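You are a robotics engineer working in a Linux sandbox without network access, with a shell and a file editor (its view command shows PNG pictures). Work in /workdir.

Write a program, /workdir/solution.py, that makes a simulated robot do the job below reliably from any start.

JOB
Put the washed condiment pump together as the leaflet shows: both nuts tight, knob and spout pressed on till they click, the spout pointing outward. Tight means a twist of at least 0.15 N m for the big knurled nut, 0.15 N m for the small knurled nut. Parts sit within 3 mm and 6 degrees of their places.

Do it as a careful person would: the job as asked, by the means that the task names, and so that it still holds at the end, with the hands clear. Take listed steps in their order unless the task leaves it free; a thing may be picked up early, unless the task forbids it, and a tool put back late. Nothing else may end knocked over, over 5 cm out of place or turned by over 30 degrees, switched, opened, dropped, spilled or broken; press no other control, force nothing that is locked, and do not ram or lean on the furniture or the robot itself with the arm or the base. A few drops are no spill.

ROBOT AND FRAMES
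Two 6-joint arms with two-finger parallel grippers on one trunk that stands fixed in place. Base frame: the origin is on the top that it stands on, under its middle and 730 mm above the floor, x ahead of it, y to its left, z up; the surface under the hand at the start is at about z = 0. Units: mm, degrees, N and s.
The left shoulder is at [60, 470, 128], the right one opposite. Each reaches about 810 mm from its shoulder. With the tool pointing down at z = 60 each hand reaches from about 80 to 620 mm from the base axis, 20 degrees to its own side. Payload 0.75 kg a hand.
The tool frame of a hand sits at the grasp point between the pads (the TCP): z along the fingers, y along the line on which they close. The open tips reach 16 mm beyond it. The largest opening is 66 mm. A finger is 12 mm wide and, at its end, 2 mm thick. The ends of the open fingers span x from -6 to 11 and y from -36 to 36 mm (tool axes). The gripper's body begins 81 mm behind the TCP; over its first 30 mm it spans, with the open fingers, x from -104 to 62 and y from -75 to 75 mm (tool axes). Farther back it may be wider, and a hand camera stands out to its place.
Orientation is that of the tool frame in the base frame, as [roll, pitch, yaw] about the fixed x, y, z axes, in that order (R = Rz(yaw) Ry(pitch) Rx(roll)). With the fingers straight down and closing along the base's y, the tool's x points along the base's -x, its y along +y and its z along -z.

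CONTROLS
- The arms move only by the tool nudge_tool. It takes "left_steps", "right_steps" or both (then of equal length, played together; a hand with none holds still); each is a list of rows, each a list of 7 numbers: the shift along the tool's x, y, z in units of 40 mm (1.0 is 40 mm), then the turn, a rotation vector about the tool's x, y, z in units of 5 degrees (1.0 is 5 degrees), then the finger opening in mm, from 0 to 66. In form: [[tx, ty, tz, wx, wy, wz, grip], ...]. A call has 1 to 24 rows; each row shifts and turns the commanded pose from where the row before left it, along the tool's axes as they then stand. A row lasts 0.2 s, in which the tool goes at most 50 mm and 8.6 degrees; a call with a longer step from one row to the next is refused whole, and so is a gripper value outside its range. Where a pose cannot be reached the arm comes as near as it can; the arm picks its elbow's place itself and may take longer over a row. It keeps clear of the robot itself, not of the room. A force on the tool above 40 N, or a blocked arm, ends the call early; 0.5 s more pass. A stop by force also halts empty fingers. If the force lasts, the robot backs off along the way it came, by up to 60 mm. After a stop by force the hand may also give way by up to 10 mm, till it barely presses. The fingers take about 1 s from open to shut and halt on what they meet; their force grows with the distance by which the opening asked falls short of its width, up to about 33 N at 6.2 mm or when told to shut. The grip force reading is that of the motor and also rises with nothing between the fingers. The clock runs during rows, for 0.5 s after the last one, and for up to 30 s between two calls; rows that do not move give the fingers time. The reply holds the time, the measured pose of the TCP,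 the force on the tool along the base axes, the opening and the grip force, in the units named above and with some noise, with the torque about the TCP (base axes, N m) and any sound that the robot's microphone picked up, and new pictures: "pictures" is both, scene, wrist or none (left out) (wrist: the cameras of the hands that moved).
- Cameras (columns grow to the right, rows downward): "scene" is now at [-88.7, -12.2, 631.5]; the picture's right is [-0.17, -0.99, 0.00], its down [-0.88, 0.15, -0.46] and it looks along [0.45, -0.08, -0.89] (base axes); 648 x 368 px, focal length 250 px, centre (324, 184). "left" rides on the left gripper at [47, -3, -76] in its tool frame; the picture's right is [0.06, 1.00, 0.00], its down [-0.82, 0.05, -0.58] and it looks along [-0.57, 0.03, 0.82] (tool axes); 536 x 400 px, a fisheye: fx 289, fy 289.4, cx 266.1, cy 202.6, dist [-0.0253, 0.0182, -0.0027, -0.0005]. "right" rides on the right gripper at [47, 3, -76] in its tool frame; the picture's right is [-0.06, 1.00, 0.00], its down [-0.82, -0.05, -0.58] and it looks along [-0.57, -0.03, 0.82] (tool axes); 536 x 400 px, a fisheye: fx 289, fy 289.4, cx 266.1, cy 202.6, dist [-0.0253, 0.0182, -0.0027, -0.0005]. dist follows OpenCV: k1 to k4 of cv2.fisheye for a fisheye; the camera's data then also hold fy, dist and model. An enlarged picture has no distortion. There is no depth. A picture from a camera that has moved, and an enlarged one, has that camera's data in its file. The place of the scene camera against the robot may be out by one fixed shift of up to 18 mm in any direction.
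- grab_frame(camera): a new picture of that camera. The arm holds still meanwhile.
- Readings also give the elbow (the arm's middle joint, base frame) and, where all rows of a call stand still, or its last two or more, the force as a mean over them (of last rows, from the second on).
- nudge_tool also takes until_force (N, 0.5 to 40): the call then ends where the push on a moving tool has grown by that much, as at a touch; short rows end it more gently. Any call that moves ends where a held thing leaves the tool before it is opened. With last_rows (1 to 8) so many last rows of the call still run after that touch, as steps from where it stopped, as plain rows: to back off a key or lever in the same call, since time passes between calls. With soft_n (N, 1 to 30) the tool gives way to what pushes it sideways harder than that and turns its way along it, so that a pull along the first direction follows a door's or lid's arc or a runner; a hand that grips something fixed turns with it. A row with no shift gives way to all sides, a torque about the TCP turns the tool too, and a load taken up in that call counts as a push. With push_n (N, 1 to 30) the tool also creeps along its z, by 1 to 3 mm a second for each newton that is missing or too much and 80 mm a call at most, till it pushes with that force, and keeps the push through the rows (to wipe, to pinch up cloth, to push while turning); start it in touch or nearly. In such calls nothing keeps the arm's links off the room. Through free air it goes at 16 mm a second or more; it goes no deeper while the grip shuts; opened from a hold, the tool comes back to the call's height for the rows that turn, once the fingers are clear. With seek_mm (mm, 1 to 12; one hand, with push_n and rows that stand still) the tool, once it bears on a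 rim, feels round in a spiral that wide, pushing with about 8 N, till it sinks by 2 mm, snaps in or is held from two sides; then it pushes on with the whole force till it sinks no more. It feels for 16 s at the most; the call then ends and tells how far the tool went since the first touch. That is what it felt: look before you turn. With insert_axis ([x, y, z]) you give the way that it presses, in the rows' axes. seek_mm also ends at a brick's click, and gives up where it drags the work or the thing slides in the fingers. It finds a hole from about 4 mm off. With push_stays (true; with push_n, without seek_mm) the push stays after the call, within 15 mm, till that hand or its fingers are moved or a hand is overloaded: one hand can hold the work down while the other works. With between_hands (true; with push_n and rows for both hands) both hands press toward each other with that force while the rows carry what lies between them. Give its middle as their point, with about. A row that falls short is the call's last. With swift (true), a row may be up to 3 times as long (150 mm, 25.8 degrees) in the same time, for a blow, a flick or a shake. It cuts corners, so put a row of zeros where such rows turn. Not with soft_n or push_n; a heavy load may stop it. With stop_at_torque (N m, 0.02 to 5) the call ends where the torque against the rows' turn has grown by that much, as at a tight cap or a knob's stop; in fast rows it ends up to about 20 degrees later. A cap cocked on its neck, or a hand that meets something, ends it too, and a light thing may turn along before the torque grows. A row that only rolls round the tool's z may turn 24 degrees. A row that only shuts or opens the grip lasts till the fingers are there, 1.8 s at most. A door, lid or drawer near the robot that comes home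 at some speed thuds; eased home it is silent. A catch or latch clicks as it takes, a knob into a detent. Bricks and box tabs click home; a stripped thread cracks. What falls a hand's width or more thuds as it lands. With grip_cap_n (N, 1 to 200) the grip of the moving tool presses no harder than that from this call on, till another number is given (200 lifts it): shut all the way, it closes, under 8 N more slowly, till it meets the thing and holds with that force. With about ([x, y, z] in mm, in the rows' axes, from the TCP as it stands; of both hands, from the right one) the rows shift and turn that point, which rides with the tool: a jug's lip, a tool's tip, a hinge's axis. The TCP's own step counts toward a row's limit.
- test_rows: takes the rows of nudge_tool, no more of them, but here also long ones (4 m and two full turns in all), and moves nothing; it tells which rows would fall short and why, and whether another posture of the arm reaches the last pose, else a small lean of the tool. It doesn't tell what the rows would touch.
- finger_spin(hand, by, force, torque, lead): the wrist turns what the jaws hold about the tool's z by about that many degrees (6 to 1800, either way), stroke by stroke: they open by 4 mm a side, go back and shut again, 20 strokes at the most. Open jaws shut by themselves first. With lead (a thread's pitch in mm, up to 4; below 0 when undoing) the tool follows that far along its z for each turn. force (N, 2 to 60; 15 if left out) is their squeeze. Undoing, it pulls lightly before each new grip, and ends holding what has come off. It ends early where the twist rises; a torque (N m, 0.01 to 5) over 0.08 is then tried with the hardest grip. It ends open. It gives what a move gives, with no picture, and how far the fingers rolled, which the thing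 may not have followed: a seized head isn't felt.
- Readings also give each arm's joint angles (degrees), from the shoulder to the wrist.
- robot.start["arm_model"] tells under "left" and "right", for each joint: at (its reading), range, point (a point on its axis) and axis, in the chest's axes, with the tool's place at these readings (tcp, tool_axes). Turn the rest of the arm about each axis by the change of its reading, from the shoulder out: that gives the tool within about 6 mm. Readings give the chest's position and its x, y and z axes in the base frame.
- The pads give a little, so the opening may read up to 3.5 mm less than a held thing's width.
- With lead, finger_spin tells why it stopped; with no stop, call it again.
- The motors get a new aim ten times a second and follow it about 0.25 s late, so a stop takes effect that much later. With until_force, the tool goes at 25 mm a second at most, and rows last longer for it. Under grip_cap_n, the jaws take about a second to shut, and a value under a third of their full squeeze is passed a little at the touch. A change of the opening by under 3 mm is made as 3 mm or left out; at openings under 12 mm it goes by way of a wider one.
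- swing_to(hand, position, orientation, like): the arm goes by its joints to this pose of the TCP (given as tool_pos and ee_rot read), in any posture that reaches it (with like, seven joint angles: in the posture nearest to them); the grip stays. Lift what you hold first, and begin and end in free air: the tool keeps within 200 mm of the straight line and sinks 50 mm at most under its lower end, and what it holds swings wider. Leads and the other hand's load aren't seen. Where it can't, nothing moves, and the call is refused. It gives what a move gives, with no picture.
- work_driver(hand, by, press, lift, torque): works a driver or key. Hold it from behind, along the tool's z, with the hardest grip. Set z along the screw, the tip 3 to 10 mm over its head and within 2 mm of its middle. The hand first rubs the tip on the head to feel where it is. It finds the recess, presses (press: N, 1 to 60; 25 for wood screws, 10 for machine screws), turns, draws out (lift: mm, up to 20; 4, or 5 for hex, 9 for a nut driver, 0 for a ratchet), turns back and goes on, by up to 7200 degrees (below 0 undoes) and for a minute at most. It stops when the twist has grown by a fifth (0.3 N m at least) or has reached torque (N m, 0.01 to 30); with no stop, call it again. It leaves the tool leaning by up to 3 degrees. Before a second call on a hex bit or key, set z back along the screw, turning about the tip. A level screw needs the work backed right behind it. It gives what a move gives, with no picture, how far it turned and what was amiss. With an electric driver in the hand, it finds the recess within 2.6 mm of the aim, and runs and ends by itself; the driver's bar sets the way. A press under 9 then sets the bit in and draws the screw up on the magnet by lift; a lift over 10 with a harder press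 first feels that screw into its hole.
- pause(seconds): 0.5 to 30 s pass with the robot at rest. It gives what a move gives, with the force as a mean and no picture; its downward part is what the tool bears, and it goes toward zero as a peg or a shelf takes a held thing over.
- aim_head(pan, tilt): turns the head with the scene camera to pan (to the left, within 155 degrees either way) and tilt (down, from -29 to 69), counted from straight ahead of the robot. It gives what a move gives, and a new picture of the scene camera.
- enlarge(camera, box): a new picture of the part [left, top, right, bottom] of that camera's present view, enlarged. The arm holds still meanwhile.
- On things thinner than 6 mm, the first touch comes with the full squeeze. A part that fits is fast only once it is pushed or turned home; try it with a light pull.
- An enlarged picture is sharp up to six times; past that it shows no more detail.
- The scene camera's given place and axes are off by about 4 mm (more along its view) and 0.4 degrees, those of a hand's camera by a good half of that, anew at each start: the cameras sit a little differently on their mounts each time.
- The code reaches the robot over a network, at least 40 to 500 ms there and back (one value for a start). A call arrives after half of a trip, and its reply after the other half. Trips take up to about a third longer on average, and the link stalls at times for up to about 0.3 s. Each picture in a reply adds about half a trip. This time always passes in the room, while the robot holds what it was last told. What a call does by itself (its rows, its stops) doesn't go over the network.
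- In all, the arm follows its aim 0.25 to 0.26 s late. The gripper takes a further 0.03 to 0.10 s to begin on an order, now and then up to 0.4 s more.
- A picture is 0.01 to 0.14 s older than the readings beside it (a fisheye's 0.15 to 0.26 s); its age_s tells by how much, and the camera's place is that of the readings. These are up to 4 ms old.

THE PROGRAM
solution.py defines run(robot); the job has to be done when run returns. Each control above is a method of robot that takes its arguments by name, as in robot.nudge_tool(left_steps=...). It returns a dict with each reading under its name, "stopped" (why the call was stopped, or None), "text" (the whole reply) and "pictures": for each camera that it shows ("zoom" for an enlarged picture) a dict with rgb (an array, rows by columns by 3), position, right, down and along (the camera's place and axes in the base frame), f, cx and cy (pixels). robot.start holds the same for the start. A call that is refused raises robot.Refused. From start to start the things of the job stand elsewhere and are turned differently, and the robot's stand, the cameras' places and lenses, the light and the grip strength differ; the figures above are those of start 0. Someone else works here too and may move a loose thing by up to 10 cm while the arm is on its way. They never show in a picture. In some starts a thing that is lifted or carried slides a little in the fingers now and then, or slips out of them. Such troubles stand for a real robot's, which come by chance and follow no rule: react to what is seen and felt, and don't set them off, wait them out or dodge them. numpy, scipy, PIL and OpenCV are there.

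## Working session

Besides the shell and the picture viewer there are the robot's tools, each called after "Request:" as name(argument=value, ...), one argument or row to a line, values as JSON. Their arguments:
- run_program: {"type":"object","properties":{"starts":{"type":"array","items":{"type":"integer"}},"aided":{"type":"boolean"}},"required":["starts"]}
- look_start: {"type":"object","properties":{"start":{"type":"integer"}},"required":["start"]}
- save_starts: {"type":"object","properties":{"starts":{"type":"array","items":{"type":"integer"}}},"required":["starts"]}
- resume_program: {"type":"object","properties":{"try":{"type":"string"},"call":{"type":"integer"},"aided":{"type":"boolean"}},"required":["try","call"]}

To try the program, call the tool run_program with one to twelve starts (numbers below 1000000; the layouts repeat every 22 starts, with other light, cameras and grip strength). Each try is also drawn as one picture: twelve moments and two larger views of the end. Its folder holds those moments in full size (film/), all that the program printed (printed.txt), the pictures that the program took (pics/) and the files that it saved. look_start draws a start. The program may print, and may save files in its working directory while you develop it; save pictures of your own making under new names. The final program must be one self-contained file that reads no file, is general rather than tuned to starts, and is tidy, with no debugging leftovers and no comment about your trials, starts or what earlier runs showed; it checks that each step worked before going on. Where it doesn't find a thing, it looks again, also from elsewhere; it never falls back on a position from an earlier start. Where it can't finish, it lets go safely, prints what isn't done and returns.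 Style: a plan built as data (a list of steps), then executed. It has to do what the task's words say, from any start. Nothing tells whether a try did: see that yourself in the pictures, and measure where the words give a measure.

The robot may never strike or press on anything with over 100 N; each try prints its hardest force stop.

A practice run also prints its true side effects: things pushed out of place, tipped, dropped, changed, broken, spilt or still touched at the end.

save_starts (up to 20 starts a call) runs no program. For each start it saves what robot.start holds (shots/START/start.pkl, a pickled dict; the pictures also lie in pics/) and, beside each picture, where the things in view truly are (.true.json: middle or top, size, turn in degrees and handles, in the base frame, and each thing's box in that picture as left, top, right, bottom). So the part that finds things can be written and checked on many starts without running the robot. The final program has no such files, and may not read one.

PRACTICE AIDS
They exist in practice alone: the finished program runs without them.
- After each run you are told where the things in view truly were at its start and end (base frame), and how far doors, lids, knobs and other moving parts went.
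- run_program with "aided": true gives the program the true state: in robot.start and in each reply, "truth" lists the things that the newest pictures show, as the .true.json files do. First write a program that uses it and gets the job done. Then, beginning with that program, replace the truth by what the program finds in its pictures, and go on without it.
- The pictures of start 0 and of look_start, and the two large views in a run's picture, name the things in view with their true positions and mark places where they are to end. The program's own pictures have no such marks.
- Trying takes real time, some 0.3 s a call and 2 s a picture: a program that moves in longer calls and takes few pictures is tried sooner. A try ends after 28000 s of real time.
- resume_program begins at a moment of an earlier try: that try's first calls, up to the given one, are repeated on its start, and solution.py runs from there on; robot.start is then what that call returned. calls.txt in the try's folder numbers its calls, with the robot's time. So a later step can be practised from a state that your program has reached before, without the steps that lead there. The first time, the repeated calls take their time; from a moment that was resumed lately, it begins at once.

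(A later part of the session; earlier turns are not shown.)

View /workdir/pics/leaf0.png

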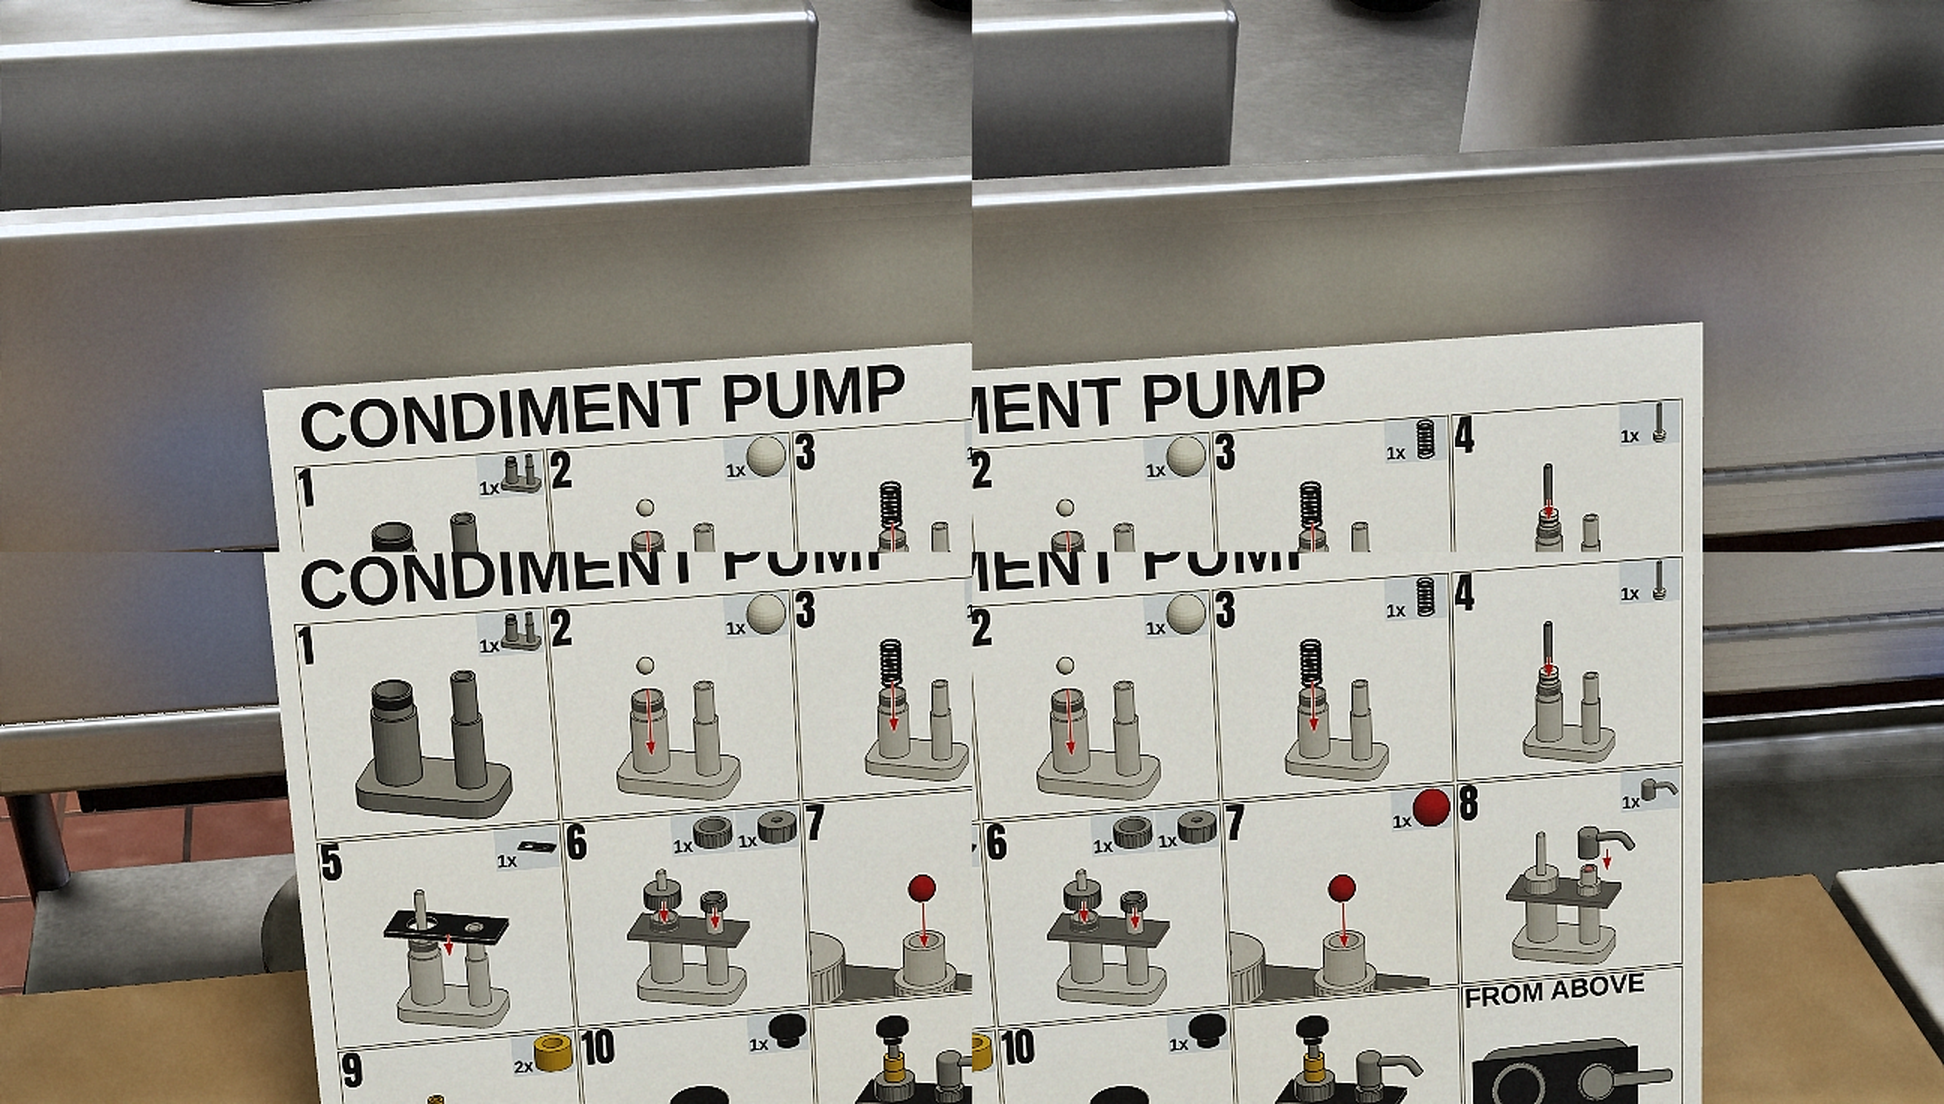

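```bash
cd /workdir; ls shots/0 shots/0/pics; cat shots/0/pics/000_scene.true.json | head -c 1500; python3 -c "
from PIL import Image
for b in range(4):
    W=Image.new('RGB',(648*2,368*3))
    for k in range(6):
        s=b*6+k
        if s>19: break
        import pickle
        d=pickle.load(open(f'shots/{s}/start.pkl','rb'))
        W.paste(Image.fromarray(d['pictures']['scene']['rgb']),((k%2)*648,(k//2)*368))
    W=W.resize((1944,1656),Image.LANCZOS)
    W.save(f'pics/ov{b}.png')
"
python3 - <<'EOF'
import json,pickle
for s in range(20):
    d=pickle.load(open(f'/workdir/shots/{s}/start.pkl','rb'))
    T={}
    for c in ('scene','left','right'):
        t=json.load(open(f'/workdir/shots/{s}/pics/000_{c}.true.json'))
        t=t if isinstance(t,list) else t.get('things',t)
        for o in t:
            T[(o['name'],tuple(o['centre']))]=o
    print('---',s,d['left_tool_pos'],d['right_tool_pos'],d['head pan, tilt'], d['pictures']['scene']['position'])
    for k,o in sorted(T.items()):
        if any(w in k[0] for w in ('pump','ball','spring','plunger','cover','collar','nut')): print('   ',o['name'],o['centre'],o['size'],o['yaw'],o['tilt'])
EOF
```

```text
shots/0:
pics
start.pkl

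shots/0/pics:
000_left.json
000_left.png
000_left.true.json
000_right.json
000_right.png
000_right.true.json
000_scene.json
000_scene.png
000_scene.true.json
{"time_s": 0.0, "things": [{"name": "pump body", "centre": [364.0, -208.0, 64.0], "size": [136.0, 76.0, 128.0], "yaw": -5.0, "tilt": 0, "foot_top_z": [0.0, 128.0], "box": [350, 102, 381, 163]}, {"name": "inlet ball", "centre": [406.0, -9.0, 18.0], "size": [19.0, 19.0, 19.0], "yaw": 36.0, "tilt": 0, "foot_top_z": [8.0, 27.0], "box": [295, 135, 301, 142]}, {"name": "outlet ball", "centre": [464.0, -43.0, 7.0], "size": [14.0, 14.0, 14.0], "yaw": -135.0, "tilt": 0, "foot_top_z": [0.0, 14.0]}, {"name": "spring", "centre": [428.0, 75.0, 37.0], "size": [28.0, 28.0, 58.0], "yaw": -17.0, "tilt": 0, "foot_top_z": [8.0, 66.0], "box": [261, 122, 274, 142]}, {"name": "plunger", "centre": [116.0, 1.0, 49.0], "size": [30.0, 30.0, 98.0], "yaw": -24.0, "tilt": 0, "foot_top_z": [0.0, 98.0], "box": [301, 218, 313, 239]}, {"name": "cover plate", "centre": [451.0, -407.0, 24.0], "size": [148.0, 58.0, 8.0], "yaw": -91.0, "tilt": 0, "foot_top_z": [20.0, 28.0], "box": [394, 100, 445, 120]}, {"name": "portion collar", "centre": [267.0, -455.0, 16.0], "size": [24.0, 24.0, 15.0], "yaw": 30.0, "tilt": 0, "foot_top_z": [8.0, 23.0], "box": [450, 152, 461, 161]}, {"name": "portion collar", "centre": [467.0, -265.0, 8.0], "size": [24.0, 24.0, 15.0], "yaw": 19.0, "tilt": 0, "foot_top_z": [0.0, 15.0], "box": [371, 111, 379, 120]}, {"name": "big knurled nut", "centre": [231.0, -126.0, 11.0], "size": [47.0, 47.0, 21.0], "yaw": -151.0, "tilt": 0, "foot_top_z": [0.0, 21.0], "box": [339, 175, 357, 194]}, {"name": --- 0 [395.1, 469.8, 203.3] [257.3, -399.4, 316.4] [-9.7, 62.7] [-88.7 -12.2 631.5]
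    big knurled nut [231.0, -126.0, 11.0] [47.0, 47.0, 21.0] -151.0 0
    cover plate [451.0, -407.0, 24.0] [148.0, 58.0, 8.0] -91.0 0
    inlet ball [406.0, -9.0, 18.0] [19.0, 19.0, 19.0] 36.0 0
    outlet ball [464.0, -43.0, 7.0] [14.0, 14.0, 14.0] -135.0 0
    plunger [116.0, 1.0, 49.0] [30.0, 30.0, 98.0] -24.0 0
    plunger knob [213.0, -224.0, 13.0] [38.0, 38.0, 26.0] 66.0 0
    portion collar [267.0, -455.0, 16.0] [24.0, 24.0, 15.0] 30.0 0
    portion collar [467.0, -265.0, 8.0] [24.0, 24.0, 15.0] 19.0 0
    pump body [364.0, -208.0, 64.0] [136.0, 76.0, 128.0] -5.0 0
    pump spout [511.0, 121.0, 17.0] [83.0, 29.0, 40.0] 95.0 178
    small knurled nut [331.0, -313.0, 15.0] [33.0, 33.0, 14.0] -177.0 0
    spring [428.0, 75.0, 37.0] [28.0, 28.0, 58.0] -17.0 0
--- 1 [395.5, 470.6, 203.3] [395.1, -469.4, 203.5] [-13.6, 68.4] [-98.4 -14.9 624.6]
    big knurled nut [215.0, -498.0, 16.0] [47.0, 47.0, 21.0] 178.0 13
    cover plate [390.0, -392.0, 24.0] [148.0, 58.0, 8.0] -91.0 0
    inlet ball [49.0, -101.0, 10.0] [19.0, 19.0, 19.0] -164.0 0
    plunger [202.0, -26.0, 57.0] [30.0, 30.0, 98.0] -40.0 0
    plunger knob [361.0, -165.0, 13.0] [38.0, 38.0, 26.0] -177.0 0
    portion collar [328.0, -221.0, 8.0] [24.0, 24.0, 15.0] 82.0 0
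    portion collar [389.0, -261.0, 8.0] [24.0, 24.0, 15.0] -141.0 0
    pump body [254.0, -155.0, 64.0] [136.0, 76.0, 128.0] -93.0 0
    pump spout [460.0, 120.0, 17.0] [83.0, 29.0, 40.0] 157.0 178
    small knurled nut [125.0, -242.0, 7.0] [33.0, 33.0, 14.0] 138.0 0
    spring [258.0, -260.0, 29.0] [28.0, 28.0, 58.0] -168.0 0
--- 2 [394.6, 470.7, 203.0] [334.1, -410.6, 325.7] [-5.5, 64.3] [-90.4  -6.7 629.5]
    big knurled nut [468.0, -236.0, 11.0] [47.0, 47.0, 21.0] 14.0 0
    cover plate [429.0, -390.0, 24.0] [148.0, 58.0, 8.0] -88.0 0
    inlet ball [336.0, -35.0, 18.0] [19.0, 19.0, 19.0] 162.0 0
    outlet ball [483.0, -164.0, 7.0] [14.0, 14.0, 14.0] -165.0 0
    plunger [415.0, -142.0, 11.0] [30.0, 30.0, 98.0] 33.0 96
    plunger knob [210.0, -313.0, 19.0] [38.0, 38.0, 26.0] -88.0 98
    portion collar [181.0, -170.0, 8.0] [24.0, 24.0, 15.0] -103.0 0
    portion collar [282.0, -195.0, 8.0] [24.0, 24.0, 15.0] -121.0 0
    pump body [366.0, -185.0, 64.0] [136.0, 76.0, 128.0] -77.0 0
    pump spout [214.0, -9.0, 13.0] [83.0, 29.0, 40.0] -114.0 106
    small knurled nut [152.0, -372.0, 7.0] [33.0, 33.0, 14.0] -37.0 0
    spring [82.0, -18.0, 29.0] [28.0, 28.0, 58.0] -61.0 0
--- 3 [396.5, 469.7, 275.6] [349.5, -483.2, 281.7] [-36.3, 58.9] [-97.3 -46.1 636.4]
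    big knurled nut [169.0, -180.0, 11.0] [47.0, 47.0, 21.0] 26.0 0
    cover plate [389.0, -429.0, 24.0] [148.0, 58.0, 8.0] -88.0 0
    inlet ball [234.0, 122.0, 10.0] [19.0, 19.0, 19.0] 97.0 0
    outlet ball [130.0, 59.0, 7.0] [14.0, 14.0, 14.0] -106.0 0
    plunger [326.0, -115.0, 49.0] [30.0, 30.0, 98.0] 99.0 0
    plunger knob [199.0, -349.0, 21.0] [38.0, 38.0, 26.0] -31.0 0
    portion collar [236.0, -259.0, 8.0] [24.0, 24.0, 15.0] -60.0 0
    portion collar [241.0, -537.0, 12.0] [24.0, 24.0, 15.0] -176.0 29
    pump body [345.0, -238.0, 64.0] [136.0, 76.0, 128.0] 62.0 0
    pump spout [363.0, 127.0, 17.0] [83.0, 29.0, 40.0] 174.0 178
    small knurled nut [313.0, -382.0, 15.0] [33.0, 33.0, 14.0] -32.0 0
    spring [98.0, -27.0, 29.0] [28.0, 28.0, 58.0] -177.0 0
--- 4 [394.9, 470.0, 203.8] [292.1, -384.8, 346.0] [-9.2, 52.3] [-74.4 -13.9 646. ]
    big knurled nut [235.0, -250.0, 11.0] [47.0, 47.0, 21.0] -33.0 0
    cover plate [373.0, -398.0, 24.0] [148.0, 58.0, 8.0] -88.0 0
    outlet ball [430.0, -121.0, 7.0] [14.0, 14.0, 14.0] 79.0 0
    plunger [420.0, 201.0, 49.0] [30.0, 30.0, 98.0] 132.0 0
    plunger knob [546.0, -449.0, 13.0] [38.0, 38.0, 26.0] 64.0 0
    portion collar [314.0, -296.0, 12.0] [24.0, 24.0, 15.0] -165.0 26
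    portion collar [396.0, -165.0, 8.0] [24.0, 24.0, 15.0] -86.0 0
    pump body [175.0, -127.0, 64.0] [136.0, 76.0, 128.0] 92.0 0
    pump spout [401.0, 33.0, 19.0] [83.0, 29.0, 40.0] 87.0 92
    small knurled nut [341.0, -168.0, 7.0] [33.0, 33.0, 14.0] -162.0 0
    spring [345.0, -98.0, 29.0] [28.0, 28.0, 58.0] 129.0 0
--- 5 [396.3, 470.6, 258.5] [353.6, -427.2, 264.1] [-6.3, 60.0] [-84.2  -8.4 634.9]
    big knurled nut [211.0, -457.0, 15.0] [47.0, 47.0, 21.0] -48.0 11
    cover plate [417.0, -376.0, 24.0] [148.0, 58.0, 8.0] -88.0 0
    inlet ball [291.0, 115.0, 18.0] [19.0, 19.0, 19.0] -104.0 0
    plunger [170.0, -130.0, 49.0] [30.0, 30.0, 98.0] 74.0 0
    plunger knob [347.0, -499.0, 13.0] [38.0, 38.0, 26.0] -154.0 0
    portion collar [175.0, -343.0, 8.0] [24.0, 24.0, 15.0] 110.0 0
    portion collar [190.0, -394.0, 8.0] [24.0, 24.0, 15.0] -81.0 0
    pump body [360.0, -182.0, 64.0] [136.0, 76.0, 128.0] 160.0 0
    pump spout [288.0, -1.0, 19.0] [83.0, 29.0, 40.0] -116.0 92
    small knurled nut [183.0, -195.0, 7.0] [33.0, 33.0, 14.0] -49.0 0
    spring [307.0, -82.0, 29.0] [28.0, 28.0, 58.0] -144.0 0
--- 6 [345.7, 69.5, 230.9] [288.5, -203.8, 302.8] [-12.1, 58.4] [-83.2 -16.4 637.1]
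    big knurled nut [124.0, -161.0, 11.0] [47.0, 47.0, 21.0] -44.0 0
    cover plate [437.0, -405.0, 24.0] [148.0, 58.0, 8.0] -92.0 0
    inlet ball [476.0, 141.0, 10.0] [19.0, 19.0, 19.0] 178.0 0
    outlet ball [176.0, 45.0, 7.0] [14.0, 14.0, 14.0] 77.0 0
    plunger [264.0, 141.0, 49.0] [30.0, 30.0, 98.0] -150.0 0
    plunger knob [473.0, -244.0, 13.0] [38.0, 38.0, 26.0] -2.0 0
    portion collar [224.0, -257.0, 8.0] [24.0, 24.0, 15.0] 37.0 0
    portion collar [311.0, -261.0, 8.0] [24.0, 24.0, 15.0] -109.0 0
    pump body [297.0, -144.0, 64.0] [136.0, 76.0, 128.0] -32.0 0
    pump spout [156.0, -35.0, 17.0] [83.0, 29.0, 40.0] -74.0 178
    small knurled nut [461.0, -161.0, 7.0] [33.0, 33.0, 14.0] 41.0 0
    spring [414.0, 198.0, 29.0] [28.0, 28.0, 58.0] 106.0 0
--- 7 [395.1, 471.2, 203.1] [347.4, -466.8, 319.7] [-29.9, 58.8] [-92.4 -39.  636.6]
    big knurled nut [260.0, -106.0, 11.0] [47.0, 47.0, 21.0] -136.0 0
    cover plate [418.0, -385.0, 24.0] [148.0, 58.0, 8.0] -90.0 0
    inlet ball [436.0, -75.0, 10.0] [19.0, 19.0, 19.0] 132.0 0
    outlet ball [161.0, -260.0, 7.0] [14.0, 14.0, 14.0] -14.0 0
    plunger [485.0, 117.0, 49.0] [30.0, 30.0, 98.0] 140.0 0
    plunger knob [93.0, -248.0, 13.0] [38.0, 38.0, 26.0] 7.0 0
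    portion collar [220.0, -221.0, 8.0] [24.0, 24.0, 15.0] 57.0 0
    portion collar [327.0, -512.0, 8.0] [24.0, 24.0, 15.0] -164.0 0
    pump body [334.0, -219.0, 64.0] [136.0, 76.0, 128.0] 178.0 0
    pump spout [296.0, 134.0, 19.0] [83.0, 29.0, 40.0] -139.0 92
    small knurled nut [145.0, -320.0, 7.0] [33.0, 33.0, 14.0] 157.0 0
    spring [464.0, -144.0, 29.0] [28.0, 28.0, 58.0] -113.0 0
--- 8 [350.6, 38.2, 230.9] [340.8, -240.8, 233.0] [-5.4, 58.6] [-82.1  -7.3 636.9]
    big knurled nut [171.0, -361.0, 11.0] [47.0, 47.0, 21.0] 150.0 0
    cover plate [418.0, -362.0, 24.0] [148.0, 58.0, 8.0] -86.0 0
    inlet ball [314.0, 163.0, 10.0] [19.0, 19.0, 19.0] 21.0 0
    outlet ball [170.0, -34.0, 7.0] [14.0, 14.0, 14.0] 37.0 0
    plunger [391.0, 147.0, 49.0] [30.0, 30.0, 98.0] 82.0 0
    plunger knob [203.0, -158.0, 13.0] [38.0, 38.0, 26.0] 127.0 0
    portion collar [270.0, -297.0, 16.0] [24.0, 24.0, 15.0] -13.0 0
    portion collar [277.0, -162.0, 8.0] [24.0, 24.0, 15.0] 16.0 0
    pump body [431.0, -140.0, 64.0] [136.0, 76.0, 128.0] -96.0 0
    pump spout [298.0, -94.0, 11.0] [83.0, 29.0, 40.0] 55.0 92
    small knurled nut [331.0, -171.0, 7.0] [33.0, 33.0, 14.0] -34.0 0
    spring [199.0, 100.0, 29.0] [28.0, 28.0, 58.0] 68.0 0
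--- 9 [395.1, 469.3, 203.1] [265.5, -373.3, 317.7] [-4.2, 64.0] [-89.8  -5.2 629.8]
    big knurled nut [219.0, -162.0, 11.0] [47.0, 47.0, 21.0] -56.0 0
    cover plate [436.0, -371.0, 24.0] [148.0, 58.0, 8.0] -84.0 0
    inlet ball [292.0, -211.0, 10.0] [19.0, 19.0, 19.0] 158.0 0
    outlet ball [125.0, -13.0, 7.0] [14.0, 14.0, 14.0] 82.0 0
    plunger [474.0, 202.0, 11.0] [30.0, 30.0, 98.0] -10.0 96
    plunger knob [183.0, -316.0, 13.0] [38.0, 38.0, 26.0] -152.0 0
    portion collar [346.0, -276.0, 12.0] [24.0, 24.0, 15.0] 120.0 28
    portion collar [442.0, -475.0, 12.0] [24.0, 24.0, 15.0] 56.0 24
    pump body [408.0, -107.0, 64.0] [136.0, 76.0, 128.0] 176.0 0
    pump spout [439.0, 5.0, 18.0] [83.0, 29.0, 40.0] 157.0 111
    small knurled nut [264.0, -350.0, 15.0] [33.0, 33.0, 14.0] 101.0 0
    spring [169.0, 21.0, 29.0] [28.0, 28.0, 58.0] 173.0 0
--- 10 [397.0, 470.1, 305.9] [267.5, -386.4, 312.7] [-28.8, 62.6] [-96.4 -35.  631.5]
    big knurled nut [209.0, -137.0, 11.0] [47.0, 47.0, 21.0] 145.0 0
    cover plate [423.0, -385.0, 24.0] [148.0, 58.0, 8.0] -89.0 0
    inlet ball [445.0, 25.0, 18.0] [19.0, 19.0, 19.0] -23.0 0
    outlet ball [260.0, 152.0, 7.0] [14.0, 14.0, 14.0] -19.0 0
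    plunger [569.0, 108.0, 49.0] [30.0, 30.0, 98.0] -55.0 0
    plunger knob [169.0, -311.0, 13.0] [38.0, 38.0, 26.0] -174.0 0
    portion collar [355.0, -490.0, 12.0] [24.0, 24.0, 15.0] 120.0 26
    portion collar [526.0, -412.0, 8.0] [24.0, 24.0, 15.0] -63.0 0
    pump body [337.0, -157.0, 64.0] [136.0, 76.0, 128.0] 119.0 0
    pump spout [501.0, 156.0, 11.0] [83.0, 29.0, 40.0] 118.0 92
    small knurled nut [338.0, -404.0, 15.0] [33.0, 33.0, 14.0] -24.0 0
    spring [177.0, 22.0, 29.0] [28.0, 28.0, 58.0] -121.0 0
--- 11 [288.4, 1.6, 229.8] [263.9, -325.2, 359.5] [-17.9, 64.3] [-93.6 -21.6 629.4]
    big knurled nut [281.0, -311.0, 19.0] [47.0, 47.0, 21.0] 63.0 0
    cover plate [418.0, -385.0, 24.0] [148.0, 58.0, 8.0] -90.0 0
    inlet ball [195.0, 153.0, 10.0] [19.0, 19.0, 19.0] 111.0 0
    outlet ball [192.0, -150.0, 7.0] [14.0, 14.0, 14.0] 159.0 0
    plunger [165.0, -11.0, 49.0] [30.0, 30.0, 98.0] 91.0 0
    plunger knob [418.0, -503.0, 13.0] [38.0, 38.0, 26.0] -142.0 0
    portion collar [437.0, -115.0, 8.0] [24.0, 24.0, 15.0] -61.0 0
    portion collar [476.0, -179.0, 8.0] [24.0, 24.0, 15.0] 47.0 0
    pump body [342.0, -180.0, 64.0] [136.0, 76.0, 128.0] -90.0 0
    pump spout [239.0, -158.0, 17.0] [83.0, 29.0, 40.0] -81.0 178
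    small knurled nut [185.0, -205.0, 7.0] [33.0, 33.0, 14.0] 44.0 0
    spring [73.0, 82.0, 29.0] [28.0, 28.0, 58.0] -140.0 0
--- 12 [395.7, 470.5, 228.2] [393.8, -426.1, 233.1] [-16.5, 60.1] [-87.1 -21.5 634.7]
    big knurled nut [189.0, -167.0, 11.0] [47.0, 47.0, 21.0] -161.0 0
    cover plate [418.0, -385.0, 24.0] [148.0, 58.0, 8.0] -90.0 0
    inlet ball [450.0, 142.0, 10.0] [19.0, 19.0, 19.0] -51.0 0
    outlet ball [405.0, 203.0, 7.0] [14.0, 14.0, 14.0] 14.0 0
    plunger [215.0, 145.0, 49.0] [30.0, 30.0, 98.0] 3.0 0
    plunger knob [566.0, -432.0, 13.0] [38.0, 38.0, 26.0] 137.0 0
    portion collar [265.0, -245.0, 8.0] [24.0, 24.0, 15.0] 146.0 0
    portion collar [268.0, -295.0, 16.0] [24.0, 24.0, 15.0] -107.0 0
    pump body [399.0, -200.0, 64.0] [136.0, 76.0, 128.0] 36.0 0
    pump spout [274.0, 59.0, 19.0] [83.0, 29.0, 40.0] 10.0 92
    small knurled nut [133.0, -343.0, 7.0] [33.0, 33.0, 14.0] 151.0 0
    spring [211.0, -110.0, 14.0] [28.0, 28.0, 58.0] 177.0 90
--- 13 [396.7, 469.6, 288.5] [364.6, -367.4, 294.7] [-14.3, 55.1] [-79.6 -20.5 641.7]
    big knurled nut [156.0, -327.0, 11.0] [47.0, 47.0, 21.0] -52.0 0
    cover plate [418.0, -385.0, 24.0] [148.0, 58.0, 8.0] -90.0 0
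    inlet ball [481.0, 119.0, 10.0] [19.0, 19.0, 19.0] -115.0 0
    outlet ball [440.0, 196.0, 7.0] [14.0, 14.0, 14.0] -51.0 0
    plunger [447.0, -107.0, 49.0] [30.0, 30.0, 98.0] 18.0 0
    plunger knob [255.0, -368.0, 21.0] [38.0, 38.0, 26.0] 86.0 0
    portion collar [245.0, -488.0, 12.0] [24.0, 24.0, 15.0] 9.0 28
    portion collar [453.0, -243.0, 8.0] [24.0, 24.0, 15.0] -144.0 0
    pump body [319.0, -139.0, 64.0] [136.0, 76.0, 128.0] 148.0 0
    pump spout [174.0, 95.0, 17.0] [83.0, 29.0, 40.0] -160.0 178
    small knurled nut [177.0, -244.0, 7.0] [33.0, 33.0, 14.0] 147.0 0
    spring [193.0, -12.0, 14.0] [28.0, 28.0, 58.0] 89.0 90
--- 14 [395.4, 470.1, 203.5] [305.0, -419.6, 314.4] [-17.8, 65.1] [-94.6 -21.  628.4]
    big knurled nut [450.0, -175.0, 11.0] [47.0, 47.0, 21.0] 77.0 0
    cover plate [425.0, -376.0, 24.0] [148.0, 58.0, 8.0] -91.0 0
    inlet ball [109.0, -83.0, 10.0] [19.0, 19.0, 19.0] -116.0 0
    outlet ball [439.0, -102.0, 7.0] [14.0, 14.0, 14.0] 166.0 0
    plunger [489.0, 135.0, 49.0] [30.0, 30.0, 98.0] 158.0 0
    plunger knob [240.0, -498.0, 13.0] [38.0, 38.0, 26.0] 178.0 0
    portion collar [196.0, -114.0, 8.0] [24.0, 24.0, 15.0] -66.0 0
    portion collar [222.0, -230.0, 8.0] [24.0, 24.0, 15.0] 27.0 0
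    pump body [352.0, -171.0, 64.0] [136.0, 76.0, 128.0] -74.0 0
    pump spout [321.0, -29.0, 21.0] [83.0, 29.0, 40.0] 117.0 79
    small knurled nut [200.0, -398.0, 7.0] [33.0, 33.0, 14.0] -147.0 0
    spring [483.0, -42.0, 14.0] [28.0, 28.0, 58.0] 90.0 90
--- 15 [288.1, 10.8, 230.9] [283.3, -364.5, 314.7] [-11.5, 59.2] [-84.1 -15.5 636. ]
    big knurled nut [166.0, -275.0, 11.0] [47.0, 47.0, 21.0] 145.0 0
    cover plate [428.0, -395.0, 24.0] [148.0, 58.0, 8.0] -88.0 0
    inlet ball [142.0, -170.0, 10.0] [19.0, 19.0, 19.0] 83.0 0
    outlet ball [311.0, 153.0, 7.0] [14.0, 14.0, 14.0] -145.0 0
    plunger [444.0, -237.0, 49.0] [30.0, 30.0, 98.0] -130.0 0
    plunger knob [246.0, -237.0, 13.0] [38.0, 38.0, 26.0] -93.0 0
    portion collar [306.0, -345.0, 16.0] [24.0, 24.0, 15.0] 67.0 0
    portion collar [389.0, -114.0, 8.0] [24.0, 24.0, 15.0] 68.0 0
    pump body [277.0, -132.0, 64.0] [136.0, 76.0, 128.0] 168.0 0
    pump spout [373.0, 45.0, 19.0] [83.0, 29.0, 40.0] 122.0 92
    small knurled nut [321.0, -224.0, 7.0] [33.0, 33.0, 14.0] 105.0 0
    spring [451.0, -148.0, 29.0] [28.0, 28.0, 58.0] 171.0 0
--- 16 [350.4, 41.1, 230.7] [291.7, -199.7, 284.1] [-8.7, 57.6] [-81.2 -12.  638.2]
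    big knurled nut [307.0, -477.0, 16.0] [47.0, 47.0, 21.0] 104.0 15
    cover plate [442.0, -368.0, 24.0] [148.0, 58.0, 8.0] -88.0 0
    inlet ball [385.0, 43.0, 18.0] [19.0, 19.0, 19.0] -37.0 0
    outlet ball [243.0, 58.0, 15.0] [14.0, 14.0, 14.0] -72.0 0
    plunger [495.0, 172.0, 49.0] [30.0, 30.0, 98.0] -10.0 0
    plunger knob [367.0, -391.0, 21.0] [38.0, 38.0, 26.0] 88.0 0
    portion collar [264.0, -394.0, 16.0] [24.0, 24.0, 15.0] 46.0 0
    portion collar [312.0, -87.0, 8.0] [24.0, 24.0, 15.0] 56.0 0
    pump body [420.0, -140.0, 64.0] [136.0, 76.0, 128.0] -8.0 0
    pump spout [263.0, -92.0, 17.0] [83.0, 29.0, 40.0] 67.0 178
    small knurled nut [150.0, -293.0, 7.0] [33.0, 33.0, 14.0] -130.0 0
    spring [555.0, 90.0, 29.0] [28.0, 28.0, 58.0] -23.0 0
--- 17 [396.4, 469.6, 263.3] [331.2, -386.8, 268.7] [-6.6, 53.6] [-75.6  -9.7 643.9]
    big knurled nut [264.0, -99.0, 11.0] [47.0, 47.0, 21.0] -7.0 0
    cover plate [401.0, -383.0, 24.0] [148.0, 58.0, 8.0] -93.0 0
    inlet ball [348.0, -27.0, 18.0] [19.0, 19.0, 19.0] 134.0 0
    outlet ball [349.0, 21.0, 15.0] [14.0, 14.0, 14.0] 106.0 0
    plunger [350.0, -79.0, 49.0] [30.0, 30.0, 98.0] 48.0 0
    plunger knob [287.0, -296.0, 21.0] [38.0, 38.0, 26.0] -48.0 0
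    portion collar [246.0, -226.0, 8.0] [24.0, 24.0, 15.0] -164.0 0
    portion collar [248.0, -431.0, 16.0] [24.0, 24.0, 15.0] -30.0 0
    pump body [420.0, -192.0, 64.0] [136.0, 76.0, 128.0] 145.0 0
    pump spout [152.0, -48.0, 11.0] [83.0, 29.0, 40.0] 149.0 92
    small knurled nut [351.0, -507.0, 7.0] [33.0, 33.0, 14.0] -172.0 0
    spring [330.0, 88.0, 37.0] [28.0, 28.0, 58.0] -37.0 0
--- 18 [396.5, 470.0, 266.0] [358.4, -341.4, 271.0] [-2.1, 58.6] [-81.8  -2.9 636.7]
    big knurled nut [152.0, -321.0, 11.0] [47.0, 47.0, 21.0] -18.0 0
    cover plate [448.0, -390.0, 24.0] [148.0, 58.0, 8.0] -89.0 0
    inlet ball [242.0, -163.0, 10.0] [19.0, 19.0, 19.0] 170.0 0
    outlet ball [373.0, -58.0, 7.0] [14.0, 14.0, 14.0] -153.0 0
    plunger [584.0, 150.0, 11.0] [30.0, 30.0, 98.0] -88.0 96
    plunger knob [313.0, -414.0, 21.0] [38.0, 38.0, 26.0] 53.0 0
    portion collar [199.0, -143.0, 8.0] [24.0, 24.0, 15.0] -179.0 0
    portion collar [253.0, -294.0, 12.0] [24.0, 24.0, 15.0] -32.0 28
    pump body [344.0, -170.0, 64.0] [136.0, 76.0, 128.0] -90.0 0
    pump spout [458.0, -108.0, 17.0] [83.0, 29.0, 40.0] 146.0 178
    small knurled nut [308.0, -334.0, 15.0] [33.0, 33.0, 14.0] 31.0 0
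    spring [428.0, 194.0, 14.0] [28.0, 28.0, 58.0] 2.0 90
--- 19 [396.1, 470.8, 255.9] [305.7, -331.3, 260.9] [-6.3, 56.1] [-78.9  -9.  640.2]
    big knurled nut [136.0, -198.0, 11.0] [47.0, 47.0, 21.0] -175.0 0
    cover plate [418.0, -385.0, 24.0] [148.0, 58.0, 8.0] -90.0 0
    inlet ball [364.0, -21.0, 18.0] [19.0, 19.0, 19.0] 71.0 0
    outlet ball [410.0, -132.0, 7.0] [14.0, 14.0, 14.0] 92.0 0
    plunger [213.0, -89.0, 49.0] [30.0, 30.0, 98.0] 124.0 0
    plunger knob [251.0, -225.0, 13.0] [38.0, 38.0, 26.0] 96.0 0
    portion collar [215.0, -151.0, 8.0] [24.0, 24.0, 15.0] 116.0 0
    pump body [338.0, -191.0, 64.0] [136.0, 76.0, 128.0] -88.0 0
    pump spout [258.0, 86.0, 18.0] [83.0, 29.0, 40.0] 144.0 92
    small knurled nut [424.0, -500.0, 7.0] [33.0, 33.0, 14.0] -46.0 0
    spring [442.0, 66.0, 37.0] [28.0, 28.0, 58.0] -131.0 0
```

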